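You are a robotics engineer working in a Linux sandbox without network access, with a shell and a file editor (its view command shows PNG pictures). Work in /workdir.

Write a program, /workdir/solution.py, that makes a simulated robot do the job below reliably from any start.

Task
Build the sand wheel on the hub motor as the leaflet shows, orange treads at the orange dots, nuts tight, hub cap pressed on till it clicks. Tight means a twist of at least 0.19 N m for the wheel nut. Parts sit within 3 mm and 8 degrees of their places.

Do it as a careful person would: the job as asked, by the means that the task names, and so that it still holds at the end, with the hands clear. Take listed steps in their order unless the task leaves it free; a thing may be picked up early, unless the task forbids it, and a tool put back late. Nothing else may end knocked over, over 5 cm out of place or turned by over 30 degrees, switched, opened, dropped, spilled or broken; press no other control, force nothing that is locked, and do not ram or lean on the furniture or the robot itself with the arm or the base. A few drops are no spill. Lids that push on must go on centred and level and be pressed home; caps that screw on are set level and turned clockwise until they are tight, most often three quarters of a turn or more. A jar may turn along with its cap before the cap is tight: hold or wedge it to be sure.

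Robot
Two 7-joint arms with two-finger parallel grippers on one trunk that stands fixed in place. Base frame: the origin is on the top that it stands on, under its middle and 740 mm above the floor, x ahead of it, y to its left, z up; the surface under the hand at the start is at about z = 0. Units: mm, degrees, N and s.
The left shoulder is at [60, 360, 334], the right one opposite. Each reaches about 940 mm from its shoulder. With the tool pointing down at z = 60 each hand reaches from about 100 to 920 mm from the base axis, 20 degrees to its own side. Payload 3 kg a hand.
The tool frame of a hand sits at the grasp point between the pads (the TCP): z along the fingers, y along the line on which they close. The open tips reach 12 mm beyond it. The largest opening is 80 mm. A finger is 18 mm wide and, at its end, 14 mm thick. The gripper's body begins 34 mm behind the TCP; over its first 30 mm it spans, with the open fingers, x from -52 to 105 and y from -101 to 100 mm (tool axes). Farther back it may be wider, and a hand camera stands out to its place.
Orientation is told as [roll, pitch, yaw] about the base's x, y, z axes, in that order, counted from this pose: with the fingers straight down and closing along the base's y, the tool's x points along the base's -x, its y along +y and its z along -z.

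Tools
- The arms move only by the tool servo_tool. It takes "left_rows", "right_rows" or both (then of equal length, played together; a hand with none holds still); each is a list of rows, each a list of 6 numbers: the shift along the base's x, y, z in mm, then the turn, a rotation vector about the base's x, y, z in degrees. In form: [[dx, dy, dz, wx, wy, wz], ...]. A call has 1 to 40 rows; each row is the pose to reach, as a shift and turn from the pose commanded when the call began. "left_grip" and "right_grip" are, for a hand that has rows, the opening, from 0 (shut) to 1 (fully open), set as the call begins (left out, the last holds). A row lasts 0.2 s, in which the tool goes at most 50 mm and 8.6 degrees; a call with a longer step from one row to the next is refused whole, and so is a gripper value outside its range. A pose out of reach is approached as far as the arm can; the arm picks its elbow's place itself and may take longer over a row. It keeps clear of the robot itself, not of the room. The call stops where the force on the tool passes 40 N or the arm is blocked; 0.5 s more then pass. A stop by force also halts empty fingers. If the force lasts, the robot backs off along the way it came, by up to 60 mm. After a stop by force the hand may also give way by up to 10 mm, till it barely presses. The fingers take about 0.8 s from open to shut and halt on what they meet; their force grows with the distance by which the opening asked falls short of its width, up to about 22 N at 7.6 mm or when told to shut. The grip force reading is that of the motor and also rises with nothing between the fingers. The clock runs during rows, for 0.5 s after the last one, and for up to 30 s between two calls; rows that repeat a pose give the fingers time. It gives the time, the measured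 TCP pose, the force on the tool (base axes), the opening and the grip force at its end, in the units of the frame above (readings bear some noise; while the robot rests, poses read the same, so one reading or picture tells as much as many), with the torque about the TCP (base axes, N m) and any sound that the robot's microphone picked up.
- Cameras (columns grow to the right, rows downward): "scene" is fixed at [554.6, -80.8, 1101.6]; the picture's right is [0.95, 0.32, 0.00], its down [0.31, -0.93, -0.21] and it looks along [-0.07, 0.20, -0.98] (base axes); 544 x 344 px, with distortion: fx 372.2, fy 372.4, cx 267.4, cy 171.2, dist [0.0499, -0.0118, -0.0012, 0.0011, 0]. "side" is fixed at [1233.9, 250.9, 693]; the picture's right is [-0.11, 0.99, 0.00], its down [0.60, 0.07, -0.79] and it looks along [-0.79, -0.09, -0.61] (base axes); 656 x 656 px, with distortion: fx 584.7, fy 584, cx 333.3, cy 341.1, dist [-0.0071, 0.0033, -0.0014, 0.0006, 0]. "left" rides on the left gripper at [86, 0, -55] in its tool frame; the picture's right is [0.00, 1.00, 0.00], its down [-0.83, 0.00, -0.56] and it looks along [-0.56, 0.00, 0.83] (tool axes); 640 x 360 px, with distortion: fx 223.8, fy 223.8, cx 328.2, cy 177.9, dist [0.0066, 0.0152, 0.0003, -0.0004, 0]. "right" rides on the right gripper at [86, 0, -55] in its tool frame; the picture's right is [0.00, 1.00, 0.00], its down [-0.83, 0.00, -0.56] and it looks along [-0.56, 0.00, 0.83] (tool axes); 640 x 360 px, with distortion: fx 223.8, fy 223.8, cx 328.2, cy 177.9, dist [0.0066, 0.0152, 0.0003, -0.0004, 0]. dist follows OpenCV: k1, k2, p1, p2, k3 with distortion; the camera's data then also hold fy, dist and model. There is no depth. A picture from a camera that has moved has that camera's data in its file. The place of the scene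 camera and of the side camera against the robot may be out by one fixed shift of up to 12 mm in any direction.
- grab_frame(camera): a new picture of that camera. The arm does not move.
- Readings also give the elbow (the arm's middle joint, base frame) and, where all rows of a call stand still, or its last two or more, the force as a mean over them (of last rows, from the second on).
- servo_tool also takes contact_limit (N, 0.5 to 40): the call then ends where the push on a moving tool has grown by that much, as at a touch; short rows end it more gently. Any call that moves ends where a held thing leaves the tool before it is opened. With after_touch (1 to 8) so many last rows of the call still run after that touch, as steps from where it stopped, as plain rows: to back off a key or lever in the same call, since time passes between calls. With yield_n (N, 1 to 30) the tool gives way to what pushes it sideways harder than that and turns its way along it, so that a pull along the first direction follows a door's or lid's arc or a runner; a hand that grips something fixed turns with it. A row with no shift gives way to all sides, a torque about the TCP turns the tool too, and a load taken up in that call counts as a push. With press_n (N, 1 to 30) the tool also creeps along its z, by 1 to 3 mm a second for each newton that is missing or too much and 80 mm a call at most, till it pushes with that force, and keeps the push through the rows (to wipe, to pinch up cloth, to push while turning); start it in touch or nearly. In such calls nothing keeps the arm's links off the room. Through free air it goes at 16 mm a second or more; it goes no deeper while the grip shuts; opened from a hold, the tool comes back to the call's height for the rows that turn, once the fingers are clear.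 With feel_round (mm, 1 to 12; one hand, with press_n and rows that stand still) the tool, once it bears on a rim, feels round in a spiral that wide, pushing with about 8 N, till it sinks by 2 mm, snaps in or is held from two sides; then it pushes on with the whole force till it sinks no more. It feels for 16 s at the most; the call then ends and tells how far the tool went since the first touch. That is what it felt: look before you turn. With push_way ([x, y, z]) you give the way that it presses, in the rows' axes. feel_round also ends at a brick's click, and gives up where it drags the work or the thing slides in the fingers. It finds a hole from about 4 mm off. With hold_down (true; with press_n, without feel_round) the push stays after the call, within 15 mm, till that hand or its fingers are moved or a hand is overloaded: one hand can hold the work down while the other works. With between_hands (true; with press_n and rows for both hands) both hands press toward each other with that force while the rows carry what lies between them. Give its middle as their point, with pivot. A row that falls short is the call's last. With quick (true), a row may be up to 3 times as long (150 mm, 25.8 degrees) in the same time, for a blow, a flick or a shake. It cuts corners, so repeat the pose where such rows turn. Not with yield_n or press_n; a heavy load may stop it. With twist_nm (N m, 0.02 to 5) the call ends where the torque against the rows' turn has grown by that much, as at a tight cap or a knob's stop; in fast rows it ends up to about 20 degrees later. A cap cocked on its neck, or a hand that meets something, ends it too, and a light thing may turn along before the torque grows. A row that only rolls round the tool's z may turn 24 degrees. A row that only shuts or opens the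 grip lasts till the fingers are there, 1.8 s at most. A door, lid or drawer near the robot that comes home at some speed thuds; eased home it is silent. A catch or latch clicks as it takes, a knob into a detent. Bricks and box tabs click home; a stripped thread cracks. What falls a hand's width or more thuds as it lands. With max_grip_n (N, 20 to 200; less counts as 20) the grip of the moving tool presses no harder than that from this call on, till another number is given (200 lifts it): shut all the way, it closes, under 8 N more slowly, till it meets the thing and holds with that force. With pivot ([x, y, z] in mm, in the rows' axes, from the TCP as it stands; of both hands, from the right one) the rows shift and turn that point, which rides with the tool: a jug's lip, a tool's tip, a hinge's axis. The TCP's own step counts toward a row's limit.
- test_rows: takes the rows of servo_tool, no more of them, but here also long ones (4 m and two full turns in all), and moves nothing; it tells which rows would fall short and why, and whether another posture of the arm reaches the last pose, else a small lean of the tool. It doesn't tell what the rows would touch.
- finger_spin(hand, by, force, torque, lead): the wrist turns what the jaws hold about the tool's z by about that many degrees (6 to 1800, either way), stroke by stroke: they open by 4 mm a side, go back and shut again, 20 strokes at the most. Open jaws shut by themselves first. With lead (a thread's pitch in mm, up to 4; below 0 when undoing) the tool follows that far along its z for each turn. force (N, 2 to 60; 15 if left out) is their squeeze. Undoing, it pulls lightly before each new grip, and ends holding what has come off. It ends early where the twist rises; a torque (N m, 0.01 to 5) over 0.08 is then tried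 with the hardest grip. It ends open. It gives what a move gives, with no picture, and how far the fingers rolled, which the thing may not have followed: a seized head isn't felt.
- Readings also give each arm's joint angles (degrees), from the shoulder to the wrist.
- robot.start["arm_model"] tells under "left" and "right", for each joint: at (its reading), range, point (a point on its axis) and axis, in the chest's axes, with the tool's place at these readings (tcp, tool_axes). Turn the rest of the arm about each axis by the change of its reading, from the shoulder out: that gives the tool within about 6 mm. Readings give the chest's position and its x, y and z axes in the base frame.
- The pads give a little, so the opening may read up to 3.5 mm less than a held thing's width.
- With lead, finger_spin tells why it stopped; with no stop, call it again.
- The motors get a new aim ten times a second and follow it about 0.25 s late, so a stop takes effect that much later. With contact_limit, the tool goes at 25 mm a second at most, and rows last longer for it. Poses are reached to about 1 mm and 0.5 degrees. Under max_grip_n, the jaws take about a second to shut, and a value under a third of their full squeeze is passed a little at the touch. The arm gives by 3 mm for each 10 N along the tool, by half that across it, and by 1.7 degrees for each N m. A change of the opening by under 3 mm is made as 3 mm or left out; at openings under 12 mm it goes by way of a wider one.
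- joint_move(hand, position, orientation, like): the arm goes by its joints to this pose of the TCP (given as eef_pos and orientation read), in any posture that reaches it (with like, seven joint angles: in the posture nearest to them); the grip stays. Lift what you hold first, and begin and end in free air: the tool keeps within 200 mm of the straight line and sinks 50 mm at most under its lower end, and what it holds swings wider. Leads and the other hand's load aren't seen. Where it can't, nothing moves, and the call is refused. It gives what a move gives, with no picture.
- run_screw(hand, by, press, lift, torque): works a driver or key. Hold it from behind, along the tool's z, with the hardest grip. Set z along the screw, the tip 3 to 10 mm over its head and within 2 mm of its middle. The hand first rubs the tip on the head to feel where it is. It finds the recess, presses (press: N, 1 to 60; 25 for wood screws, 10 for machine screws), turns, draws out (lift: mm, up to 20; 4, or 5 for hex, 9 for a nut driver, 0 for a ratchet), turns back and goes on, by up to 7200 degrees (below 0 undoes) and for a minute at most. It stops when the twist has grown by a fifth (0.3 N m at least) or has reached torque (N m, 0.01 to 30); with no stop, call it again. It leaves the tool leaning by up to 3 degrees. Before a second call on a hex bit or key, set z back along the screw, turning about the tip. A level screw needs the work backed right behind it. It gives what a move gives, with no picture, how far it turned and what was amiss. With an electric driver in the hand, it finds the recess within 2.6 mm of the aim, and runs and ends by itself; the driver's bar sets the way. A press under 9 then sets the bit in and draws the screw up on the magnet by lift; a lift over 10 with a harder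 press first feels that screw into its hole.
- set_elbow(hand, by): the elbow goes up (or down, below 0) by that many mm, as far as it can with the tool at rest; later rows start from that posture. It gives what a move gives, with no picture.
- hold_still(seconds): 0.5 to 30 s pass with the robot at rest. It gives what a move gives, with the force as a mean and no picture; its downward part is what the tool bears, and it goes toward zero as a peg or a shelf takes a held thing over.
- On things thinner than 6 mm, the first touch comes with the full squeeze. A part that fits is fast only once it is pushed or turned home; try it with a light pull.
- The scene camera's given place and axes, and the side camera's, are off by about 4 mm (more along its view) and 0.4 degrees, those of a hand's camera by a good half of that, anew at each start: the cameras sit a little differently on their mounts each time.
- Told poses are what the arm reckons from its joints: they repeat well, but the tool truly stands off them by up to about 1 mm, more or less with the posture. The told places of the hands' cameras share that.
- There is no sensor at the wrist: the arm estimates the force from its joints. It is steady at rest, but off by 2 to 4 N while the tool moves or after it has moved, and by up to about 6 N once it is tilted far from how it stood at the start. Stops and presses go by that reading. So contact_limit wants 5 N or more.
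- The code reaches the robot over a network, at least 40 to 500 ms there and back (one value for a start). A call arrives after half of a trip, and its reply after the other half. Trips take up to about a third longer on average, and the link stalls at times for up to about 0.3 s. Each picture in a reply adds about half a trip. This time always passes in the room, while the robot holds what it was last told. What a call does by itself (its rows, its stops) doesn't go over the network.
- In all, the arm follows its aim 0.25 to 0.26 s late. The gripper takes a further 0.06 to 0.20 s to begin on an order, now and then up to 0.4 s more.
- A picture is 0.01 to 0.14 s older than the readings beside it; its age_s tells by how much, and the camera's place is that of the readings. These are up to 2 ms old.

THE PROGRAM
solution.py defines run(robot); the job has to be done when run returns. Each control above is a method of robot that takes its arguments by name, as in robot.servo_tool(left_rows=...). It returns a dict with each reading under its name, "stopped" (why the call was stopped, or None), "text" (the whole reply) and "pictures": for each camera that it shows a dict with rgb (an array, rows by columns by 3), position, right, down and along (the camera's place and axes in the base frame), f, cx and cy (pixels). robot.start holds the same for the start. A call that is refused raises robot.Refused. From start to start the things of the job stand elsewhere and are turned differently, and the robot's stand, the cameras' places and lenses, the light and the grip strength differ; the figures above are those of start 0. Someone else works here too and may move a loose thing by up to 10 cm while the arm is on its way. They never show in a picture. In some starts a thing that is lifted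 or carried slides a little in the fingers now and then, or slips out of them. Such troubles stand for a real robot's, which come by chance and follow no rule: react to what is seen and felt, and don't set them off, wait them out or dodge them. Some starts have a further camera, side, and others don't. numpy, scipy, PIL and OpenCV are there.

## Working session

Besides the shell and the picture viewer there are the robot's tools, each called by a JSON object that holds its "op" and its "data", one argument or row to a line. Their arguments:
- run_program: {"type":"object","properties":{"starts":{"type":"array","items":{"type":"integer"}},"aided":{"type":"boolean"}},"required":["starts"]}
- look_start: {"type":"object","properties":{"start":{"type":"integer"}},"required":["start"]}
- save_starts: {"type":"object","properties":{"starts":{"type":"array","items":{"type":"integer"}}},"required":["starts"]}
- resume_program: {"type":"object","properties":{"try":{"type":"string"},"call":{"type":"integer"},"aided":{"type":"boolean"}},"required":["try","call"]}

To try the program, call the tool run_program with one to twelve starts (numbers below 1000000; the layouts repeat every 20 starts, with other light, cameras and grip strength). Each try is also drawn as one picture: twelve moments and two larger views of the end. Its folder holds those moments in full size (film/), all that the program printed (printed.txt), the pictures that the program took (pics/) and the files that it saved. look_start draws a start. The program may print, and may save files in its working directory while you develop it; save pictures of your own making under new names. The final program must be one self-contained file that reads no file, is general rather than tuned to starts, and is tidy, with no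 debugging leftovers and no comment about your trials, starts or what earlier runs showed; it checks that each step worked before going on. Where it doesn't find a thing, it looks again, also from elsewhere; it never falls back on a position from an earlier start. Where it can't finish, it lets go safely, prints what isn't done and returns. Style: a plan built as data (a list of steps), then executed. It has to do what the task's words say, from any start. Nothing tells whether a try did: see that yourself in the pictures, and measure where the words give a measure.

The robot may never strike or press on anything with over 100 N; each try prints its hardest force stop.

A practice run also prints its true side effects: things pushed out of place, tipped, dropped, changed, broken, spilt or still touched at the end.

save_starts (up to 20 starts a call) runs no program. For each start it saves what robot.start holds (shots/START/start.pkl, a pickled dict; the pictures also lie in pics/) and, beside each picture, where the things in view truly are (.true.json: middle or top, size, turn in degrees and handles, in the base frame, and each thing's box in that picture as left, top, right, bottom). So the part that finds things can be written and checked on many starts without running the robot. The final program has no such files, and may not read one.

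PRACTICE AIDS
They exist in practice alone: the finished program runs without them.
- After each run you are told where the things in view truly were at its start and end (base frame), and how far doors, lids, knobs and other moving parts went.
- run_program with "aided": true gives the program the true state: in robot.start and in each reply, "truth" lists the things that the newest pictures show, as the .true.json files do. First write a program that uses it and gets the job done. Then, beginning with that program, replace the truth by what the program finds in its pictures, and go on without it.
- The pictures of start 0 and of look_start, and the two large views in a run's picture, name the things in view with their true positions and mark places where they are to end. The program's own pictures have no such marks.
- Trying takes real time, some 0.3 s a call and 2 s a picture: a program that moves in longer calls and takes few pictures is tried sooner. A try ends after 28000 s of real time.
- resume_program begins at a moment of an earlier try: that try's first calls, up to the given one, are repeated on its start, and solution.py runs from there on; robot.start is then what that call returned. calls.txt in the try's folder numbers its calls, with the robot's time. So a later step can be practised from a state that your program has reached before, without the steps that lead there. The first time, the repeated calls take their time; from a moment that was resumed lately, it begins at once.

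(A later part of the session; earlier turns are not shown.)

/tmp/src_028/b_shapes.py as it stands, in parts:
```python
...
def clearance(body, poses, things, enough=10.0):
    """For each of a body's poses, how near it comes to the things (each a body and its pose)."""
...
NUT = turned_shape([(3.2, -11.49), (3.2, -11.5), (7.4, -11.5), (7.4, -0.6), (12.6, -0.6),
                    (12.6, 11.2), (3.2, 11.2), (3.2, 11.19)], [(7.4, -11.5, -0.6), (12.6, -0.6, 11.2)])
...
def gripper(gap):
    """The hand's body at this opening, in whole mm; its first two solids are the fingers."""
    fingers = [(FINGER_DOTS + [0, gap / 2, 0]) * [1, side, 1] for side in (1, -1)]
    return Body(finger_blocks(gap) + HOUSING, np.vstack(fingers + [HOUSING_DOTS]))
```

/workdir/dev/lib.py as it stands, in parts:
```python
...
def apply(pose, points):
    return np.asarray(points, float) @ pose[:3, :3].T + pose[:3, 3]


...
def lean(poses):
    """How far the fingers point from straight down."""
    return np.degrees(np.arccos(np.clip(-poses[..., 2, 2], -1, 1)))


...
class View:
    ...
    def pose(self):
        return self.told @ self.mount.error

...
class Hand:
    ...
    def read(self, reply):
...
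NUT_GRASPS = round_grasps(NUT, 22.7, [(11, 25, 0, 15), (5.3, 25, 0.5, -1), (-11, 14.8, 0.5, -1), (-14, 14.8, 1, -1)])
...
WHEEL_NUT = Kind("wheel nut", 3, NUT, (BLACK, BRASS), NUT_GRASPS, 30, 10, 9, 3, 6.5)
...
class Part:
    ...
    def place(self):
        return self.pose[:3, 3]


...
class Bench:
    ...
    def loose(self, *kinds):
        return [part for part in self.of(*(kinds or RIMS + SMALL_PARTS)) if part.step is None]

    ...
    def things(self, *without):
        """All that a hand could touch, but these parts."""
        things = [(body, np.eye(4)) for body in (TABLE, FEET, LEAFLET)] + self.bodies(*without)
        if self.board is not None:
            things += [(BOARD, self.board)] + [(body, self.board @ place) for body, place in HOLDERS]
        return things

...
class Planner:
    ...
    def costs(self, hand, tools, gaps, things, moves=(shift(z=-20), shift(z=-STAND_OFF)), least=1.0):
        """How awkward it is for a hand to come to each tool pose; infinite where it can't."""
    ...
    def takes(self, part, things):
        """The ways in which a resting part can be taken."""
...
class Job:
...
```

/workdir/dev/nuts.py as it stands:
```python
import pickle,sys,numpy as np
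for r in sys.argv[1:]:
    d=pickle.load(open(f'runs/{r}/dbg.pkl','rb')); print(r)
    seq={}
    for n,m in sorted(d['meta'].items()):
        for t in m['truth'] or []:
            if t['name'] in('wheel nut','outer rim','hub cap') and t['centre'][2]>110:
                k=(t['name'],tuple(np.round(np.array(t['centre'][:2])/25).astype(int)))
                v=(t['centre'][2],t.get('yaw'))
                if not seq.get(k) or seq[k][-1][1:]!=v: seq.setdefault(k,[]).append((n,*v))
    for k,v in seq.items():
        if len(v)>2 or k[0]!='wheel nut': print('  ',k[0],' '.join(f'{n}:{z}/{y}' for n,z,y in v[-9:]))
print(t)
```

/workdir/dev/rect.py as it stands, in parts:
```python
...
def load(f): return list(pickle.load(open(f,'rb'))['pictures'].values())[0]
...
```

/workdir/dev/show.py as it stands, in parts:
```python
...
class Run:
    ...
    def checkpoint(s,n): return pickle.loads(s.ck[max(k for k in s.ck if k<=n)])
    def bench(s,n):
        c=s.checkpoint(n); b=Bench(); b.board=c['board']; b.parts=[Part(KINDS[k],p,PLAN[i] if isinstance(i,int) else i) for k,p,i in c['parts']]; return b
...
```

```bash
cd /workdir; ls runs/031_start83; sed -n '665,680p' runs/031_start83/calls.txt | cut -c1-300; cat dev/t8.py; cut -c1-250 runs/030*/log.txt | tail -60
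```

```text
calls.txt
dbg.pkl
film
film.png
log.txt
pics
printed.txt
solution.py
665 1905.8 s servo_tool
666 1908.2 s servo_tool
667 1910.1 s servo_tool
668 1912.3 s servo_tool
669 1914.3 s servo_tool
670 1916.0 s servo_tool
671 1918.0 s servo_tool
672 1920.2 s servo_tool
673 1922.3 s servo_tool
674 1924.1 s servo_tool
675 1926.2 s servo_tool
676 1928.5 s servo_tool
677 1930.6 s servo_tool
678 1932.4 s servo_tool
679 1934.5 s servo_tool
680 1936.7 s servo_tool

def yaw_(hand,seat):
    hand.look(); T=[t for t in LINK.last if t['name']=='wheel nut']
    t=min(T,key=lambda t:np.linalg.norm(seat-t['centre'])); return t['yaw'],t['centre'][2]
def exp(self,step):
    seat=self.seat_of(step)[:3,3]
    self.seated_by(step).pose=self.seat_of(step)
    hand,_=self.reach_nut(step); start=hand.aim; M=lambda:(hand.reply[hand.side+'_moment'][2],hand.reply[hand.side+'_finger_force'],hand.gap,round(between(hand.aim,hand.pose)[5],2))
    log('yaw',yaw_(hand,seat))
    def stroke(step,total,**o):
        hand.set_gap(0); m0=M()
        stop=hand.play([start@turn(z=a) for a in range(step,total+1,step)],**o); m1=M(); a=between(start,hand.pose)[5]
        hand.set_gap(38); m2=M(); hand.move(start)
        log(f'stroke {step} {total} {o} turned {a:.0f}',m0,m1,m2,'yaw',yaw_(hand,seat))
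    for i in range(3): stroke(8,48)
    for i in range(8): stroke(4,20)
    for i in range(3): stroke(8,64)
    for i in range(3): stroke(23,92)
    for i in range(2): stroke(2,40)
    for tw in (0.2,0.3,0.4,0.5,0.7): stroke(8,64,twist_nm=tw)
    for tq in (0.3,0.5,1.0):
        hand.call('finger_spin',hand=hand.side,by=200,force=60,torque=tq,lead=1.0); log(hand.reply['text'][:400]); log('yaw',yaw_(hand,seat))
        hand.set_gap(38); hand.move(start)
    for lim in (15,25,35):
        hand.set_gap(0); f0=hand.reply[hand.side+'_ft_force']
        stop=hand.play([shift(z=a)@start for a in range(1,9)],contact_limit=lim); log('pull',lim,stop,f0,hand.reply[hand.side+'_ft_force'],between(start,hand.pose)[2])
        hand.call('hold_still',seconds=2.0); log('  later',hand.reply[hand.side+'_ft_force'],between(start,hand.pose)[2])
        hand.set_gap(38); log('  open',hand.reply[hand.side+'_ft_force']); hand.move(start)
    raise Halt
Job.screw_down=exp
for st in PLAN:
    if st.words.startswith('screw nut 1'): st.action=lambda job,_:exp(job,NUTS[0])
 617  1243    STOP servo_tool stopped in row 2 (right hand): the torque grew by the amount asked; the commanded pose is now the measured one
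 620  1247 stroke 8 64 {'twist_nm': 0.4} turned -3 (0.21, 38.7, 24.1, np.float64(0.6)) (0.06, 38.9, 24.1, np.float64(0.0)) (0.17, 0.2, 38.1, np.float64(0.0)) yaw (136.0, 133.0)
 625  1257 stroke 8 64 {'twist_nm': 0.5} turned -64 (0.03, 38.8, 24.1, np.float64(-0.1)) (0.05, 39.0, 24.4, np.float64(0.4)) (-0.19, 0.1, 38.6, np.float64(0.3)) yaw (136.0, 133.0)
 630  1268 stroke 8 64 {'twist_nm': 0.7} turned -63 (-0.03, 38.9, 24.1, np.float64(0.0)) (0.28, 39.0, 24.4, np.float64(0.5)) (0.06, 0.0, 38.6, np.float64(-0.2)) yaw (135.0, 133.0)
 631  1281    STOP finger_spin the twist at the wrist rose to the torque asked for
 631  1281    finger_spin 1.0 the twist at the wrist rose to the torque asked for
 631  1281 t: 1281.2
left_eef_pos: [499.7, 539.7, 319.7]
left_orientation: [0.0, -0.2, 0.2]
left_ft_force: [-0.6, -3.0, -1.8]
left_mean force: [-0.6, -3.05, -1.9]
left_moment: [0.35, -0.14, 0.06]
left_finger_gap: 40.6
left_finger_force: 0.0
left_joint angles: [-22.3, -11.7, 0.0, 133.7, 0.1, 57.8, -22.1]
left_elbow: [76.0, 366.0, 660.1]
right_eef_pos: [489.0, -12.0, 148.5]
right_orientation: [0.0, 0.0, 88.6]

 632  1281 yaw (135.0, 133.0)
 635  1305    finger_spin 200.0 None
 635  1305 t: 1304.7
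left_eef_pos: [499.7, 539.7, 319.7]
left_orientation: [0.0, -0.2, 0.2]
left_ft_force: [-0.5, -3.1, -1.9]
left_mean force: [-0.5, -3.06, -1.94]
left_moment: [0.36, -0.14, 0.06]
left_finger_gap: 40.6
left_finger_force: 0.1
left_joint angles: [-22.3, -11.7, 0.0, 133.7, 0.1, 57.8, -22.1]
left_elbow: [76.0, 366.0, 660.1]
right_eef_pos: [488.9, -12.1, 148.2]
right_orientation: [0.1, -0.1, 70.4
 636  1305 yaw (134.0, 133.0)
 639  1328    finger_spin 200.0 None
 639  1328 t: 1327.5
left_eef_pos: [499.7, 539.7, 319.7]
left_orientation: [0.0, -0.2, 0.2]
left_ft_force: [-0.3, -3.1, -1.9]
left_mean force: [-0.25, -3.13, -1.97]
left_moment: [0.35, -0.11, 0.06]
left_finger_gap: 40.6
left_finger_force: 0.1
left_joint angles: [-22.3, -11.7, 0.0, 133.7, 0.1, 57.8, -22.1]
left_elbow: [76.0, 366.0, 660.1]
right_eef_pos: [488.8, -13.1, 147.5]
right_orientation: [-0.2, -0.1, 70
 640  1328 yaw (132.0, 133.0)
 644  1336 pull 15 stopped in row 8 (right hand): the force on the tool changed by as much as was asked; the commanded pose now lies on the row's line, as far along as the tool got [0.5, 2.0, 1.1] [2.1, 1.3, -2.2] 0.8666923255339611
 645  1339    M [0.35, -0.11, 0.07] [-0.31, 0.1, 0.08]
 645  1339   later [2.1, 0.3, -1.7] 0.8666923255339611
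 646  1340   open [0.3, 1.1, 0.6]
 649  1346 pull 25 None [-0.6, 1.5, 0.5] [0.7, 3.5, -15.6] 1.2666923255339668
 650  1349    M [0.36, -0.11, 0.07] [-0.18, -0.07, 0.06]
 650  1349   later [-3.0, 2.3, -20.2] 1.4666923255339839
 651  1352   open [1.6, 1.1, 1.4]
 654  1357 pull 35 None [-2.2, 0.6, 0.1] [0.5, -1.9, -2.2] 6.6666923255339725
 655  1360    M [0.35, -0.11, 0.07] [-0.26, -0.11, -0.08]
 655  1360   later [0.8, -1.9, -2.7] 6.6666923255339725
 656  1362   open [-0.5, -0.4, 0.0]
```

```bash
cd /workdir; sed -n '1,4p' runs/031_start98/log.txt | cut -c1-200; awk '$1>=585' runs/031_start98/log.txt | sed 's/\[cpu.*//' | cut -c1-190 | head -120
```

```text
   0     0 find the hub motor [cpu 1 real 0]
   5     5 calibrate the hand cameras [cpu 2 real 5]
  34    57 look for the parts [cpu 5 real 45]
  34    57    mounts [2.8, 1.35, -3.61, -0.09, 0.12, 0.17] [1.09, -0.23, -2.05, -0.13, 0.0, 0.13] [-0.5 -0.5  0.3] terr [ 0.1  0.4 -0.1] tilt 0/0 0.21
 588  1313    finger_spin 570.0 None
 592  1317    see r  wheel nut 0.42 n1 d[-0.1 -0.1  0.   0.5  0.1 -0.1] terr [ 0.4 -0.7  0.9] tilt 1/0
 596  1357    STOP finger_spin the twist at the wrist rose to the torque asked for
 596  1357    finger_spin 159.0 the twist at the wrist rose to the torque asked for
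 597  1358 set nut 3 on its stud 
 600  1363    see r  wheel nut 0.08 n1 d[ 0.6  0.7 -0.2  1.3  0.8 -0.1] terr [-53.4 -37.5  -0.4] tilt 2/0
 600  1363   trouble: the wheel nut at [157. 203.  12.] is not as it was seen before 
 600  1363 set nut 3 on its stud 
 600  1363    SEARCH
 601  1363    test right right hand would fall short: row 23, 24 (row 23: the arm would meet the other arm; short by 25.0 mm and 0.0 degrees; no clear posture reaches the last pose from here
 602  1363    test right right hand would fall short: row 19, 20, 21 (row 19: the arm would meet the other arm; short by 3.0 mm and 4.0 degrees; no clear posture reaches the last pose from h
 603  1363    test right right hand would fall short: row 19, 20, 21, 22, 23 (row 19: the arm would meet the other arm; short by 9.0 mm and 8.0 degrees; no clear posture reaches the last pos
 604  1363    test right right hand would fall short: row 20, 21 (row 20: the arm would meet the other arm; short by 25.0 mm and 0.0 degrees; no clear posture reaches the last pose from here
 605  1363    test right right hand would fall short: row 15, 16, 17, 18 (row 15: the arm would meet the other arm; short by 2.0 mm and 4.0 degrees; no clear posture reaches the last pose fr
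 616  1383    test right right hand would fall short: row 12, 13, 14, 15 (row 12: the arm would meet the other arm; short by 5.0 mm and 0.0 degrees; no clear posture reaches the last pose fr
 617  1383    test right right hand would fall short: row 8, 9, 10, 11, 12 (row 8: the arm would meet the other arm; short by 8.0 mm and 5.0 degrees; no clear posture reaches the last pose f
 618  1383    test right right hand would fall short: row 7, 8, 9, 10, 11, 12, 13, 14 (row 7: the arm would meet the other arm; short by 4.0 mm and 2.0 degrees; no clear posture reaches the 
 619  1383    test right right hand would fall short: row 9, 10, 11, 12 (row 9: the arm would meet the other arm; short by 5.0 mm and 0.0 degrees; no clear posture reaches the last pose from
 620  1383    test right right hand would fall short: row 3, 4, 5, 6, 7, 8, 9 (row 3: the arm would meet the other arm; short by 1.0 mm and 8.0 degrees; no clear posture reaches the last pos
 627  1391    test right right hand would fall short: row 14, 15 (row 14: the arm would meet the other arm; short by 17.0 mm and 0.0 degrees; no clear posture reaches the last pose from here
 628  1391    test right right hand would fall short: row 11, 12 (row 11: the arm would meet the other arm; short by 7.0 mm and 5.0 degrees; no clear posture reaches the last pose from here;
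 629  1391    test right right hand would fall short: row 11, 12, 13, 14 (row 11: the arm would meet the other arm; short by 10.0 mm and 6.0 degrees; no clear posture reaches the last pose f
 630  1391    test right right hand would fall short: row 11, 12 (row 11: the arm would meet the other arm; short by 17.0 mm and 0.0 degrees; no clear posture reaches the last pose from here
 631  1391    test right right hand would fall short: row 8, 9 (row 8: the arm would meet the other arm; short by 5.0 mm and 8.0 degrees; no clear posture reaches the last pose from here; it
 632  1391    test right right hand would fall short: row 17, 18, 19 (row 17: the arm would meet the other arm; short by 22.0 mm and 0.0 degrees; no clear posture reaches the last pose from 
 633  1391    test right right hand would fall short: row 13, 14, 15, 16 (row 13: the arm would meet the other arm; short by 9.0 mm and 8.0 degrees; no clear posture reaches the last pose fr
 634  1391    test right right hand would fall short: row 12, 13, 14, 15, 16, 17, 18 (row 12: the arm would meet the other arm; short by 4.0 mm and 3.0 degrees; no clear posture reaches the 
 635  1391    test right right hand would fall short: row 14, 15, 16 (row 14: the arm would meet the other arm; short by 22.0 mm and 0.0 degrees; no clear posture reaches the last pose from 
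 636  1391    test right right hand would fall short: row 9, 10, 11, 12, 13 (row 9: the arm would meet the other arm; short by 5.0 mm and 9.0 degrees; no clear posture reaches the last pose 
 636  1391    stock 5 views [608, 611, 615, 623, 626] 3s missing {}
 636  1391       hub cap [ 85. 203.  14.] terr [ 0.8  0.1 -0.5] tilt 13/13
 636  1391       wheel nut [211. 241.  12.] terr [0.2 0.  0. ] tilt 0/0
 639  1402    see r  wheel nut 0.61 n1 d[-0.1 -0.  -0.3  0.3  0.5 -0.1] terr [ 0.1  0.  -0.3] tilt 1/0
 639  1402    grip r wheel nut at [211. 241.  12.] w25 lean 0 gap+14 cost 1.2 spot [ 0.  0. 14.] along [ 0.  0. -1.]
 642  1408    got 24.6 off [ 0.  -0.   0.1] F[0.6, -0.4, -0.1] j[ 49  45  27 108 -34  36 -29]
 645  1410    see rH wheel nut 0.53 n1 d[-0.3 -0.2  0.2 -0.   0.3 -0.1] terr [-0.1  0.1 -0.6] tilt 0/0
 647  1414    STOP servo_tool stopped in row 12 (right hand): the held thing left the tool; the commanded pose is now the measured one
 647  1414    HEARD thud
 648  1415   trouble: the wheel nut slipped out of the right hand at [389. 119. 171.] 
 648  1415 set nut 3 on its stud 
 648  1415    SEARCH
 666  1438    stock 6 views [651, 654, 657, 660, 663, 666] 3s missing {}
 666  1438       wheel nut [373. 132.  23.] terr [ 0.6  0.  -0. ] tilt 0/0
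 671  1453    see l  wheel nut 0.54 n1 d[-0.  -1.2  0.1  0.1  0.7 -0.1] terr [ 0.6 -1.2  0.1] tilt 1/0
 671  1453    grip l wheel nut at [373. 131.  23.] w25 lean 15 gap+14 cost 3.4 spot [-0.4  0.7 13.9] along [ 0.1 -0.2 -1. ]
 674  1459    got 24.6 off [-0.3  0.3  0.1] F[-1.3, 0.4, 1.4] j[ -7  27  47 158  48 -17 -77]
 677  1462    see lH wheel nut 0.43 n1 d[-0.9  2.1  0.4  0.8  0.3 -0.1] terr [-0.3  0.2  1.2] tilt 1/0
 680  1467    see lH wheel nut 0.48 n1 d[ 1.1  1.   1.1  0.3  2.9 -0.1] terr [ 3.1 -0.2  1.4] tilt 3/1
 680  1467    anchor [-0.1 -1.1 -0.   0.   0.1 -0. ]
 683  1470    see lH wheel nut 0.48 n1 d[ 0.3  0.   0.3  0.2  0.9 -0.1] terr [3.8 0.2 2.7] tilt 2/1
 683  1470    anchor [-0.5 -0.8  0.2 -0.   0.  -0. ]
 686  1474 the wheel nut stopped 10 mm over its seat 
 689  1476    see lH wheel nut 0.45 n1 d[-1.5 -0.3 -1.3  0.4  0.5 -0.1] terr [ 2.1 -0.   0.8] tilt 1/0
 689  1476    anchor [ 0.1 -1.   0.  -0.   0.1 -0. ]
 692  1480    let go at [-0.5 -0.6  8.9  0.  -0.2 -0.1] F [0.6, -2.8, -1.8]
 695  1484    see l  wheel nut 0.56 n1 d[-3.2 -0.6  0.5  0.4 -0.1 -0.1] terr [-0.4  0.3 -0.8] tilt 0/0
 704  1496 screw nut 3 down 
 707  1501    see l  wheel nut 0.60 n1 d[-0.2 -0.8 -1.6  0.5  0.1 -0.1] terr [ 0.6 -0.6 -1.3] tilt 1/0
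 716  1515   trouble: not in place: wheel nut at [486. -14. 139.] 
 716  1515 set nut 3 on its stud 
 719  1521    see l  wheel nut 0.54 n1 d[-0.4  0.3 -0.9  2.  -1.6 -0.1] terr [-0.   0.5 -0.8] tilt 1/0
 719  1521    grip l wheel nut at [486. -13. 138.] w25 lean 0 gap+14 cost 0.6 spot [ 0.  0. 14.] along [ 0.  0. -1.]
 722  1526    got 24.6 off [ 0.2 -0.4 -0.4] F[0.0, 0.1, 1.4] j[  -4   26   46  122  -28   42 -121]
 725  1529    see lH wheel nut 0.58 n1 d[ 0.6  0.3  0.8 -0.6 -0.4 -0.1] terr [ 0.2 -0.3  0.2] tilt 1/0
 728  1531    see lH wheel nut 0.55 n1 d[-0.2  0.1 -0.3  0.6 -0.  -0.1] terr [-0.2  0.6  0.3] tilt 0/1
 728  1531    anchor [-1.1 -1.1 -0.1 -0.   0.  -0. ]
 731  1534    see lH wheel nut 0.57 n1 d[ 0.1 -0.2  0.  -0.1 -0.1 -0.1] terr [-0.1  0.1 -0. ] tilt 0/0
 731  1534    anchor [-0.3 -1.1 -0.1 -0.   0.1 -0. ]
 734  1538    let go at [-1.1 -0.2  7.6  0.  -0.1 -0.3] F [-3.9, 2.8, 1.4]
 737  1541    see l  wheel nut 0.56 n1 d[-2.5 -0.4  0.2 -1.  -0.2 -0. ] terr [-0.1  0.5 -1.3] tilt 1/0
 746  1554 screw nut 3 down 
 749  1559    see l  wheel nut 0.59 n1 d[ 0.1 -0.8 -1.7 -0.8 -1.2 -0. ] terr [ 0.8 -0.4 -1.4] tilt 1/0
 758  1572   trouble: not in place: wheel nut at [486. -14. 139.] 
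 758  1572 set nut 3 on its stud 
 761  1579    see l  wheel nut 0.56 n1 d[-1.   0.1 -1.5  1.7 -1.3 -0.1] terr [-0.7  0.4 -1.6] tilt 1/0
 761  1579    grip l wheel nut at [485. -14. 137.] w25 lean 0 gap+14 cost 0.6 spot [ 0.  0. 14.] along [ 0.  0. -1.]
 764  1585    got 25.0 off [-0.4 -0.5 -0.6] F[-1.7, -1.1, 0.0] j[   2   24   40  123  -23   40 -123]
 765  1587    STOP servo_tool stopped in row 5 (left hand): the held thing left the tool; the commanded pose is now the measured one
 766  1588   trouble: the wheel nut slipped out of the left hand at [486. -13. 188.] 
 766  1588 set nut 3 on its stud 
 766  1588    SEARCH
 784  1608    stock 6 views [769, 772, 775, 778, 781, 784] 4s missing {}
 784  1608       wheel nut [489. -12. 139.] terr [ 0.2  0.3 -0.1] tilt 0/0
 787  1617    see l  wheel nut 0.57 n1 d[-0.2  0.4 -0.4 -0.4 -0.9 -0.1] terr [ 0.1  0.7 -0.4] tilt 1/0
 787  1617    grip l wheel nut at [489. -11. 139.] w25 lean 0 gap+14 cost 0.6 spot [ 0.  0. 14.] along [ 0.  0. -1.]
 790  1623    got 24.6 off [-0.5 -0.6 -0.1] F[-1.4, -2.7, -1.3] j[ -15   33   57  121  -38   46 -129]
 791  1624    STOP servo_tool stopped in row 5 (left hand): the held thing left the tool; the commanded pose is now the measured one
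 792  1626   trouble: the wheel nut slipped out of the left hand at [489. -10. 189.] 
 792  1626 set nut 3 on its stud 
 792  1626    SEARCH
 807  1646    elbow l 74 567.1 [  23   31   26   92  -17   78 -186]
 811  1648    stock 6 views [795, 798, 801, 804, 808, 811] 4s missing {}
 811  1648       wheel nut [491.  -9. 139.] terr [ 0.1 -0.4  0.2] tilt 0/0
 814  1657    see l  wheel nut 0.57 n1 d[-1.   0.1 -1.4 -0.8  0.3 -0.1] terr [-0.9 -0.3 -1.2] tilt 1/0
 814  1657    grip l wheel nut at [490.  -9. 138.] w25 lean 0 gap+14 cost 0.6 spot [ 0.  0. 14.] along [ 0.  0. -1.]
 817  1663    got 24.6 off [ 0.3 -0.7 -0. ] F[-1.6, -1.5, -0.5] j[  20   19   21  123  -11   39 -132]
 820  1666    see lH wheel nut 0.56 n1 d[ 1.8 -0.1  0.9 -0.3 -5.4 -0. ] terr [0.7 0.4 0.4] tilt 5/5
 823  1667    see lH wheel nut 0.53 n1 d[ 0.5 -0.3  0.5  0.6  0.3 -0.1] terr [0.5 0.1 0.4] tilt 1/1
 823  1667    anchor [0. 0. 0. 0. 0. 0.]
 826  1670    see lH wheel nut 0.49 n1 d[-0.1  0.3 -0.   0.2  0.1 -0.1] terr [ 0.9  0.6 -0.1] tilt 0/0
 826  1670    anchor [0. 0. 0. 0. 0. 0.]
 829  1674 the wheel nut stopped 12 mm over its seat 
 832  1676    see lH wheel nut 0.50 n1 d[-0.5  0.1 -0.3  0.2 -0.4 -0.1] terr [0.3 0.6 0.6] tilt 0/0
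 832  1676    anchor [0. 0. 0. 0. 0. 0.]
 835  1686    STOP servo_tool stopped in row 2 (left hand): it sank and bears again, or is held from two sides; the commanded pose is now the measured one
 836  1688    let go at [ 3.1  3.6  7.7  0.2 -0.3 -0.2] F [-2.2, 0.1, -0.6]
 839  1691    see l  wheel nut 0.55 n1 d[ 1.6  3.8 -0.1 -0.7  0.5 -0.1] terr [-0.6  0.6 -1.4] tilt 1/0
 848  1704   trouble: not in place: wheel nut at [491.  -9. 139.] 
 848  1704 set nut 3 on its stud 
 851  1710    see l  wheel nut 0.57 n1 d[-1.1  0.7 -1.5  1.9 -0.5 -0.1] terr [-0.7  0.9 -1.6] tilt 1/0
 851  1710    grip l wheel nut at [490.  -8. 137.] w25 lean 0 gap+14 cost 0.6 spot [ 0.  0. 14.] along [ 0.  0. -1.]
 854  1716    got 24.6 off [-0.1 -0.7  0.1] F[-2.2, -2.9, 0.1] j[  21   19   20  124  -10   39 -143]
 857  1718    see lH wheel nut 0.58 n1 d[ 1.4 -0.1  1.2 -1.1 -2.1 -0. ] terr [ 0.2  0.3 -0.8] tilt 2/2
 860  1720    see lH wheel nut 0.50 n1 d[ 0.4 -0.1  0.2  0.5  0.5 -0.1] terr [ 0.2 -0.3 -0.2] tilt 1/1
 860  1720    anchor [0. 0. 0. 0. 0. 0.]
 863  1723    see lH wheel nut 0.52 n1 d[-0.5  0.1 -0.1 -0.4  0.  -0.1] terr [-0.4 -0.  -0.5] tilt 1/1
 863  1723    anchor [0. 0. 0. 0. 0. 0.]
 866  1726 the wheel nut stopped 12 mm over its seat 
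 869  1728    see lH wheel nut 0.48 n1 d[ 0.2 -0.2 -0.2  0.7  0.  -0.1] terr [ 0.1 -0.2 -0.7] tilt 1/1
 869  1728    anchor [0. 0. 0. 0. 0. 0.]
```

```bash
cd /workdir; cat dev/trk.py; python3 dev/trk.py 031_start98 "hub motor" 0 1000 | cut -c1-1500;  python3 dev/trk.py 031_start98 "outer rim" 400 1000 | cut -c1-1500
```

```text
import pickle,sys,numpy as np
d=pickle.load(open(f'/workdir/runs/{sys.argv[1]}/dbg.pkl','rb')); name=sys.argv[2]; a,b=int(sys.argv[3]),int(sys.argv[4]); last=None
for n,m in sorted(d['meta'].items()):
    if a<=n<=b:
        T=sorted((tuple(int(x) for x in t['centre']),t['tilt']) for t in m['truth'] or [] if t['name']==name and t['centre'][2]<110)
        if T and T!=last: print(n,m['side'][0],T); last=T
5 r [((450, 10, 71), 0)]
549 r [((449, 9, 71), 0)]
769 l [((451, 10, 71), 0)]
795 l [((452, 12, 71), 0)]
820 l [((453, 12, 71), 0)]
857 l [((453, 13, 71), 0)]
949 l [((454, 13, 71), 0)]
401 l [((188, -38, 23), 0)]
463 l [((188, -38, 72), 0)]
```

```bash
cd /workdir; awk '$1>=455 && $1<=590' runs/031_start98/log.txt | sed 's/\[cpu.*//' | cut -c1-150; python3 dev/nuts.py 031_start98 | head -8 | cut -c1-300
```

```text
 457   714    see l  outer rim 0.51 n1 d[-1.4 -0.5 -0.   0.1  0.2  0.2] terr [-0.4 -0.1 -0.9] tilt 0/0
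 457   714    grip l outer rim at [188. -38.  21.] w32 lean 0 gap+14 cost 2.7 spot [ 0.   0.  15.5] along [ 0.  0. -1.]
 460   722    got 32.8 off [-0.2 -0.2 -0.2] F[-0.8, 0.6, -0.3] j[ 23  27  39 146 -54  20 -98]
 463   725    see lH outer rim 0.50 n1 d[ 0.2 -0.  -0.1  0.1  0.2 -0.2] terr [ 0.1 -0.1  0.3] tilt 0/0
 466   729    see lH outer rim 0.52 n1 d[ 0.1  0.3  0.3 -0.   0.   0.3] terr [ 0.3 -0.3  0.8] tilt 0/0
 466   729    anchor [0. 0. 0. 0. 0. 0.]
 469   732    see lH outer rim 0.52 n1 d[-0.1 -0.1 -0.1 -0.   0.  -0.1] terr [-0.5  0.1  0.6] tilt 0/0
 469   732    anchor [0. 0. 0. 0. 0. 0.]
 471   736    let go at [ 0.4 -0.4 -0.8 -0.   0.   0.1] F [-2.7, 1.9, 3.0]
 474   740    see l  outer rim 0.52 n1 d[ 0.3 -0.7 -0.8 -0.1  0.3 -0. ] terr [-0.5 -0.3 -0.7] tilt 0/0
 474   740 set nut 1 on its stud 
 479   758    see r  wheel nut 0.63 n1 d[ 0.4  0.  -0.5 -0.4 -0.3 -0. ] terr [ 0.2  0.2 -0.2] tilt 1/0
 479   758    grip r wheel nut at [315. 152.  23.] w25 lean 0 gap+14 cost 1.7 spot [ 0.  0. 14.] along [ 0.  0. -1.]
 482   764    got 24.6 off [ 0.3 -0.2  0.1] F[-0.4, 1.2, 0.8] j[  42   35   20  120  -24   28 -110]
 485   766    see rH wheel nut 0.55 n1 d[-0.5 -0.6 -0.1 -0.1 -0.3 -0.1] terr [-0.6  0.1 -0.6] tilt 0/0
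 488   770    see rH wheel nut 0.55 n1 d[ 0.1 -0.9  0.5  0.3  0.3 -0.1] terr [-0.   0.7  0.1] tilt 1/0
 488   770    anchor [0.6 0.2 0.4 0.1 0.  0. ]
 491   773    see rH wheel nut 0.54 n1 d[ 0.2 -0.1  0.2  0.1  0.2 -0.1] terr [ 0.3 -0.4 -0.4] tilt 0/1
 491   773    anchor [ 0.5  0.   0.3  0.2  0.  -0. ]
 494   777    let go at [-0.4  0.6  7.4  0.1  0.   0.3] F [-1.1, 2.1, -0.5]
 497   780    see r  wheel nut 0.52 n1 d[-0.9  0.4  1.2 -1.6  1.6 -0. ] terr [0.  0.1 0.1] tilt 2/0
 497   780 screw nut 1 down 
 500   782    see r  wheel nut 0.38 n1 d[ 0.3  0.   0.5  1.9 -1.5 -0.1] terr [0.3 0.1 0.6] tilt 1/0
 504   837    finger_spin 780.0 None
 508   841    see r  wheel nut 0.38 n1 d[-0.2 -0.2 -2.2 -0.7  0.5 -0. ] terr [ 0.1 -0.1  0.4] tilt 1/0
 512   896    finger_spin 780.0 None
 516   900    see r  wheel nut 0.37 n1 d[-0.1 -0.2 -2.   0.4 -0.2 -0.1] terr [-0.  -0.2  0.4] tilt 1/0
 520   952    STOP finger_spin the twist at the wrist rose to the torque asked for
 520   952    finger_spin 591.0 the twist at the wrist rose to the torque asked for
 521   953 set nut 2 on its stud 
 524   959    see r  wheel nut 0.37 n1 d[-0.4 -0.3  1.8  1.3  3.3 -0. ] terr [-0.6 -0.1  1.4] tilt 3/0
 524   959    grip r wheel nut at [298. 250.  13.] w25 lean 0 gap+14 cost 0.9 spot [ 0.  0. 14.] along [ 0.  0. -1.]
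 527   965    got 24.2 off [ 0.2 -0.3  0.5] F[0.1, -0.7, -0.9] j[ 53  46  17 100 -21  37  32]
 530   968    see rH wheel nut 0.54 n1 d[ 1.1 -0.2 -1.  -0.  -0.4 -0.1] terr [0.6 0.1 0.3] tilt 0/1
 533   970    see rH wheel nut 0.45 n1 d[-1.8 -2.1  2.7  1.6  1.  -0.1] terr [-1.7 -2.3  2.9] tilt 2/0
 533   970    anchor [ 0.6  0.7 -0.1  0.  -0.  -0. ]
 536   973    see rH wheel nut 0.44 n1 d[ 0.8  0.5 -0.1 -0.3  0.6 -0.1] terr [-0.7 -1.8  2.4] tilt 1/2
 536   973    anchor [ 0.8  0.8  0.5 -0.  -0.1  0. ]
 539   977 the wheel nut stopped 13 mm over its seat 
 542   979    see rH wheel nut 0.49 n1 d[-0.2 -0.1 -0.3 -3.7  3.2 -0. ] terr [-0.6 -0.8  1.8] tilt 5/6
 542   979    anchor [ 0.8  0.8  0.2  0.  -0.1  0. ]
 545   989    STOP servo_tool stopped in row 2 (right hand): it sank and bears again, or is held from two sides; the commanded pose is now the measure
 546   991    let go at [-2.7 -1.4  8.7 -0.2  0.3 -0.2] F [0.5, 1.0, -0.2]
 549   994    see r  wheel nut 0.41 n1 d[-2.8 -0.4  1.4 -1.5 -0.9 -0.1] terr [-0.4 -0.   0.6] tilt 2/0
 549   994 screw nut 2 down 
 552   996    see r  wheel nut 0.40 n1 d[-0.1 -0.7  0.3  2.   1.2 -0.1] terr [-0.5 -0.7  0.9] tilt 1/0
 556  1051    finger_spin 780.0 None
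 560  1054    see r  wheel nut 0.40 n1 d[ 0.1 -0.3 -1.8 -0.6  1.7 -0. ] terr [ 0.6 -1.   1.1] tilt 2/0
 564  1109    finger_spin 780.0 None
 568  1113    see r  wheel nut 0.35 n1 d[-0.1  0.  -1.8 -0.8 -0.9 -0. ] terr [ 0.5 -1.   1.3] tilt 2/0
 572  1166    STOP finger_spin the twist at the wrist rose to the torque asked for
 572  1166    finger_spin 640.0 the twist at the wrist rose to the torque asked for
 576  1172    see r  wheel nut 0.40 n1 d[-0.1  0.4 -2.8  0.7  0.4 -0.1] terr [ 0.4 -0.6  0.5] tilt 2/0
 580  1242    finger_spin 560.0 None
 584  1246    see r  wheel nut 0.37 n1 d[ 0.1 -0.1  0.3  0.8 -1.4 -0.1] terr [ 0.5 -0.7  0.8] tilt 1/0
 588  1313    finger_spin 570.0 None
031_start98
   outer rim 466:173.0/-180.0 469:152.0/-180.0 474:122.0/180.0 524:121.0/-180.0 549:121.0/179.0 769:121.0/-180.0 795:121.0/-179.0 820:121.0/-178.0
   wheel nut 491:151.0/91.0 497:139.0/92.0 508:137.0/31.0 516:135.0/-30.0 524:133.0/79.0 549:133.0/78.0 769:133.0/79.0 795:133.0/80.0 820:133.0/81.0
   wheel nut 536:148.0/-136.0 542:149.0/-134.0 769:133.0/135.0 795:133.0/136.0 820:133.0/137.0
   wheel nut 549:139.0/-132.0 560:137.0/166.0 568:135.0/106.0 576:133.0/149.0 584:133.0/143.0 592:133.0/136.0 600:133.0/134.0
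   wheel nut 683:148.0/-154.0 689:148.0/-155.0 695:139.0/-155.0 725:189.0/-155.0 737:139.0/-158.0 876:133.0/-160.0 912:183.0/-160.0
   wheel nut 728:170.0/-154.0 731:150.0/-154.0 832:149.0/-161.0
   wheel nut 915:171.0/-141.0 918:151.0/-141.0 924:151.0/-140.0 931:139.0/-139.0 949:188.0/-138.0 952:172.0/-142.0 955:151.0/-139.0 961:150.0/-139.0 968:139.0/-138.0
```

```bash
cd /workdir; awk '$1>=600 && $1<=680' runs/031_start99/log.txt | sed 's/\[cpu.*//' | cut -c1-190 | head -60
```

```text
 601  1253    finger_spin 780.0 None
 605  1257    see r  wheel nut 0.38 n1 d[-0.3  0.1 -2.1  0.9 -0.  -0.1] terr [-0.8 -1.   1.3] tilt 2/0
 609  1322    STOP finger_spin the twist at the wrist rose to the torque asked for
 609  1322    finger_spin 622.0 the twist at the wrist rose to the torque asked for
 613  1326    see r  wheel nut 0.41 n1 d[-0.3  0.4 -2.  -0.5 -0.2 -0.1] terr [-0.  -1.5  1.2] tilt 1/0
 617  1345    STOP finger_spin the twist at the wrist rose to the torque asked for
 617  1345    finger_spin 44.0 the twist at the wrist rose to the torque asked for
 618  1347 set nut 3 on its stud 
 622  1356    see r  hub cap 0.57 n1 d[ 0.4  0.4 -1.2  0.1 -0.  -0.1] terr [-0.5 -0.5  0.2] tilt 0/0
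 622  1356    grip r hub cap at [ 82. 235.  12.] w32 lean 25 gap+14 cost 11.0 spot [ 2.7  8.3 10.7] along [-0.1 -0.4 -0.9]
 625  1362    got 31.6 off [-0.3  0.1 -0.1] F[1.0, -0.2, 1.6] j[ 98  40 -18 126 -46 -13  52]
 628  1365    see rH hub cap 0.55 n1 d[-0.9  0.5  0.3  0.5 -0.2 -0.1] terr [-0.9 -0.7  0.5] tilt 1/0
 628  1365    SET_DOWN
 631  1370    elbow r 90 541.9 [ 49  37  26 106  12  39 -95]
 633  1373    see rH hub cap 0.55 n1 d[-0.4  0.2 -0.  -0.1  0.3 -0.1] terr [ 0.8 -0.2  0.7] tilt 1/1
 639  1381    see r  hub cap 0.52 n1 d[-0.7  0.2 -0.5  0.2 -0.  -0.1] terr [ 0.  -0.2  0.4] tilt 0/0
 639  1381   trouble: no hand could take the wheel nut at [183. 231.  13.] 
 639  1381 set nut 3 on its stud 
 642  1388    see r  hub cap 0.56 n1 d[ 0.1 -0.5  1.   0.2 -0.  -0.1] terr [ 0.1 -0.8  1.4] tilt 0/0
 642  1388    grip r hub cap at [299. 245.  13.] w32 lean 0 gap+14 cost 0.5 spot [ 0.  0. 11.] along [ 0.  0. -1.]
 645  1394    got 31.6 off [-0.1 -0.8 -0. ] F[0.7, -1.3, 1.7] j[ 60  44   9 102 -11  34 -65]
 648  1396    see rH hub cap 0.55 n1 d[-0.4 -1.2 -0.2 -0.3 -0.4 -0.1] terr [ 0.5 -1.   0.9] tilt 1/0
 648  1396    SET_DOWN
 651  1401    see rH hub cap 0.55 n1 d[-0.1 -0.4 -0.2  0.2 -0.3 -0.1] terr [-0.9 -0.9  1.1] tilt 0/1
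 657  1409    see r  hub cap 0.52 n1 d[-0.2 -0.  -0.   0.3  0.7 -0.1] terr [-0.8 -0.5  1. ] tilt 0/0
 657  1409   trouble: no hand could take the wheel nut at [183. 231.  13.] 
 657  1409 set nut 3 on its stud 
 660  1416    see r  hub cap 0.56 n1 d[ 1.2 -0.1  0.2  0.1 -0.8 -0.1] terr [ 0.4 -0.6  1.2] tilt 1/0
 660  1416    grip r hub cap at [300. 244.  13.] w32 lean 0 gap+14 cost 0.5 spot [ 0.  0. 11.] along [ 0.  0. -1.]
 663  1423    got 31.6 off [0.3 0.4 0.3] F[2.0, -0.5, 3.2] j[ 61  45   8 101 -10  35 -56]
 666  1426    see rH hub cap 0.53 n1 d[-0.1 -0.5  0.1 -0.5 -0.1 -0.1] terr [-0.4 -1.2  0.9] tilt 1/0
 666  1426    SET_DOWN
 669  1430    see rH hub cap 0.53 n1 d[-0.7 -1.5 -0.5 -0.  -0.1 -0.1] terr [-1.1 -0.9  1.3] tilt 0/0
 675  1438    see r  hub cap 0.54 n1 d[ 0.8  0.6  0.3  0.2  0.3 -0.1] terr [-0.8 -0.2  1. ] tilt 0/0
 675  1438   trouble: no hand could take the wheel nut at [183. 231.  13.] 
 675  1438 set nut 3 on its stud 
 678  1447    see r  hub cap 0.55 n1 d[ 1.4 -0.3  0.5  0.5 -0.7 -0.1] terr [ 0.6 -0.4  1.5] tilt 1/0
 678  1447    grip r hub cap at [302. 247.  13.] w32 lean 0 gap+14 cost 0.5 spot [ 0.  0. 11.] along [ 0.  0. -1.]
```

```bash
cd /workdir; cat > dev/job.py <<'E'
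# helper: job(run,n) -> a Job with the bench of a checkpoint, hands at home (no robot)
import sys; _a=sys.argv; sys.argv=['x']; exec(open('/workdir/dev/show.py').read()); sys.argv=_a
import time
np.set_printoptions(precision=1,suppress=True,linewidth=170)
def job(run,n):
    R=Run(run); c=R.checkpoint(n)
    class Rb: start=c['start']
    j=Job(Rb); b=R.bench(n); j.bench.parts,j.bench.board=b.parts,b.board
    for h in j.hands: h.pose=h.aim=h.home
    return R,j
E
cat > /tmp/t.py <<'E'
exec(open('/workdir/dev/job.py').read())
R,j=job('031_start99',657); nut=j.bench.loose(WHEEL_NUT)[0]; print(nut.pose, apply(nut.pose,NUT.corners)[:,2].min())
th=j.bench.things(nut); G=NUT_GRASPS
print(len(j.planner.takes(nut,th)))
tools=nut.pose@G.poses; k=np.flatnonzero(lean(tools)<62); print(len(k))
room=np.array([clearance(gripper(round(G.widths[i]+7)),tools[i],th)[0] for i in k]); o=np.argsort(-room)[:12]
for i in o: print(round(room[i],1),G.widths[k[i]],round(float(lean(tools[k[i]]))),G.poses[k[i],:3,3],tools[k[i],:3,3],tools[k[i],:3,1],[j.planner.costs(h,tools[k[i]],G.widths[k[i]]+7,th) for h in j.hands])
E
python3 /tmp/t.py; grep -n "def clearance" -A22 src/b_shapes.py; grep -n "def gripper" -B2 -A22 src/b_shapes.py; grep -n "^NUT\|^CAP" -A4 src/b_shapes.py
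```

```text
[[ -0.7  -0.6  -0.3 182.7]
 [ -0.2  -0.1   1.  230.5]
 [ -0.7   0.8  -0.   12.8]
 [  0.    0.    0.    1. ]] 0.021115069601234993
0
380
0.6 22.7 19 [-2.6  1.5  0. ] [183.6 230.8  15.6] [-0.3  1.  -0. ] [array([inf]), array([inf])]
0.0 14.8 9 [ -2.3   1.9 -14. ] [186.7 217.2  16.1] [ 1.   0.2 -0.2] [array([inf]), array([inf])]
-0.0 14.8 9 [ -2.3   1.9 -14. ] [186.7 217.2  16.1] [-1.  -0.2  0.2] [array([inf]), array([inf])]
-0.0 14.8 9 [ -2.3   1.9 -11. ] [185.9 220.1  16. ] [ 1.   0.2 -0.2] [array([inf]), array([inf])]
-0.1 14.8 9 [ -2.3   1.9 -11. ] [185.9 220.1  16. ] [-1.  -0.2  0.2] [array([inf]), array([inf])]
-0.4 22.7 34 [-2.9  0.8  0. ] [184.3 231.   15.2] [-0.3  1.  -0. ] [array([inf]), array([inf])]
-0.5 22.7 4 [-2.1  2.1  0. ] [182.9 230.7  15.8] [-0.3  1.  -0. ] [array([inf]), array([inf])]
-0.5 14.8 11 [ -1.5   2.6 -14. ] [185.7 216.9  16. ] [0.9 0.3 0.2] [array([inf]), array([inf])]
-0.6 22.7 49 [-3.  0.  0.] [184.9 231.1  14.7] [-0.3  1.  -0. ] [array([inf]), array([inf])]
-0.6 14.8 11 [ -1.5   2.6 -14. ] [185.7 216.9  16. ] [-0.9 -0.3 -0.2] [array([inf]), array([inf])]
-0.6 14.8 11 [ -1.5   2.6 -11. ] [184.9 219.8  16. ] [0.9 0.3 0.2] [array([inf]), array([inf])]
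-0.7 14.8 11 [ -1.5   2.6 -11. ] [184.9 219.8  16. ] [-0.9 -0.3 -0.2] [array([inf]), array([inf])]
116:def clearance(body, poses, things, enough=10.0):
117-    """For each of a body's poses, how near it comes to the things (each a body and its pose)."""
118-    poses = np.reshape(poses, (-1, 4, 4))
119-    gaps = np.full(len(poses), enough)
120-    for other, place in things:
121-        there = inv(place) @ poses
122-        back = np.linalg.inv(there)
123-        near = (outside(body.solids, back[:, :3, :3] @ other.middle + back[:, :3, 3]) < other.reach + enough)
124-        near &= outside(other.solids, there[:, :3, :3] @ body.middle + there[:, :3, 3]) < body.reach + enough
125-        near = np.flatnonzero(near)
126-        for k in (near[i:i + 24] for i in range(0, len(near), 24)):
127-            gaps[k] = np.min([gaps[k], other.gaps(there[k], body.dots, enough),
128-                              body.gaps(back[k], other.dots, enough)], 0)
129-    return gaps
130-
131-
132-class Shape(Body):
133-    """A part as its edges, which the cameras see, and as convex blocks, which fill it.
134-
135-    rests are its own directions that may point up as it lies about, each with a cost for setting it
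136-    down so; twins are the turns after which it looks much the same."""
137-
138-    def __init__(self, edges, blocks, rests=((UP, 0),), twins=(), round_part=False, skin=None):
257-
258-@functools.lru_cache(maxsize=None)
259:def gripper(gap):
260-    """The hand's body at this opening, in whole mm; its first two solids are the fingers."""
261-    fingers = [(FINGER_DOTS + [0, gap / 2, 0]) * [1, side, 1] for side in (1, -1)]
262-    return Body(finger_blocks(gap) + HOUSING, np.vstack(fingers + [HOUSING_DOTS]))
238:NUT = turned_shape([(3.2, -11.49), (3.2, -11.5), (7.4, -11.5), (7.4, -0.6), (12.6, -0.6),
239-                    (12.6, 11.2), (3.2, 11.2), (3.2, 11.19)], [(7.4, -11.5, -0.6), (12.6, -0.6, 11.2)])
240:CAP = turned_shape([(10.4, -11.9), (10.4, -5.9), (16.35, -5.9), (16.35, 6.7), (14, 10.3), (7, 11.6)],
241-                   [(10.4, -11.9, -5.9), (16.35, -5.9, 6.7), (14, 6.7, 10.3)])
242-
243-
244-# The hand, in the tool's frame. All but the fingers is drawn a little larger than it is.
```

```bash
cd /workdir; cat >> /tmp/t.py <<'E'
for i in o[:4]:
    print([(n,round(float(clearance(gripper(round(G.widths[k[i]]+7)),tools[k[i]],[t])[0]),1)) for n,t in enumerate(th) if clearance(gripper(round(G.widths[k[i]]+7)),tools[k[i]],[t])[0]<10])
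print([(p.kind.name,p.place.round()) for p in j.bench.loose()])
E
python3 /tmp/t.py | tail -5; sed -n 244,257p src/b_shapes.py; python3 - <<'E'
import pickle
d=pickle.load(open('/workdir/runs/031_start99/dbg.pkl','rb'))
print([t for n,m in d['meta'].items() if n==75 or n==72 or n==69 for t in m['truth'] if t['name']=='wheel nut' and t['centre'][0]<200][:1])
E
```

```text
[(0, 0.6), (18, 7.5)]
[(0, 0.0), (9, 5.5)]
[(0, -0.0), (9, 5.5)]
[(0, -0.0), (9, 5.5)]
[('hub cap', array([299., 244.,  13.])), ('wheel nut', array([183., 231.,  13.]))]
# The hand, in the tool's frame. All but the fingers is drawn a little larger than it is.

def finger_blocks(gap):
    finger = np.vstack([box(-9, 9, 0, 14, 11, 12), box(-10.5, 10.5, 0, 26, -34, -24)])
    return [(finger + [0, gap / 2, 0]) * [1, side, 1] for side in (1, -1)]


FINGER_DOTS = spaced(wires(finger_blocks(0)[0], 3), 4)
HOUSING = [np.vstack([box(-22, 22, -103, 103, -33, -32), box(-33, 33, -103, 103, -100, -54)]),
           box(-54, -22, -19, 19, -86, -48), box(20, 107, -18, 18, -82, -40),
           drum(60, -265, -100), drum(87, -135, -105)]
HOUSING_DOTS = np.vstack([spaced(wires(block, 6), pitch) for block, pitch in zip(HOUSING, (18, 18, 14, 60, 45))])


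[{'name': 'wheel nut', 'centre': [184.0, 230.0, 13.0], 'size': [25.0, 25.0, 24.0], 'yaw': 14.0, 'tilt': 90, 'foot_top_z': [-5.0, 30.0]}]
```

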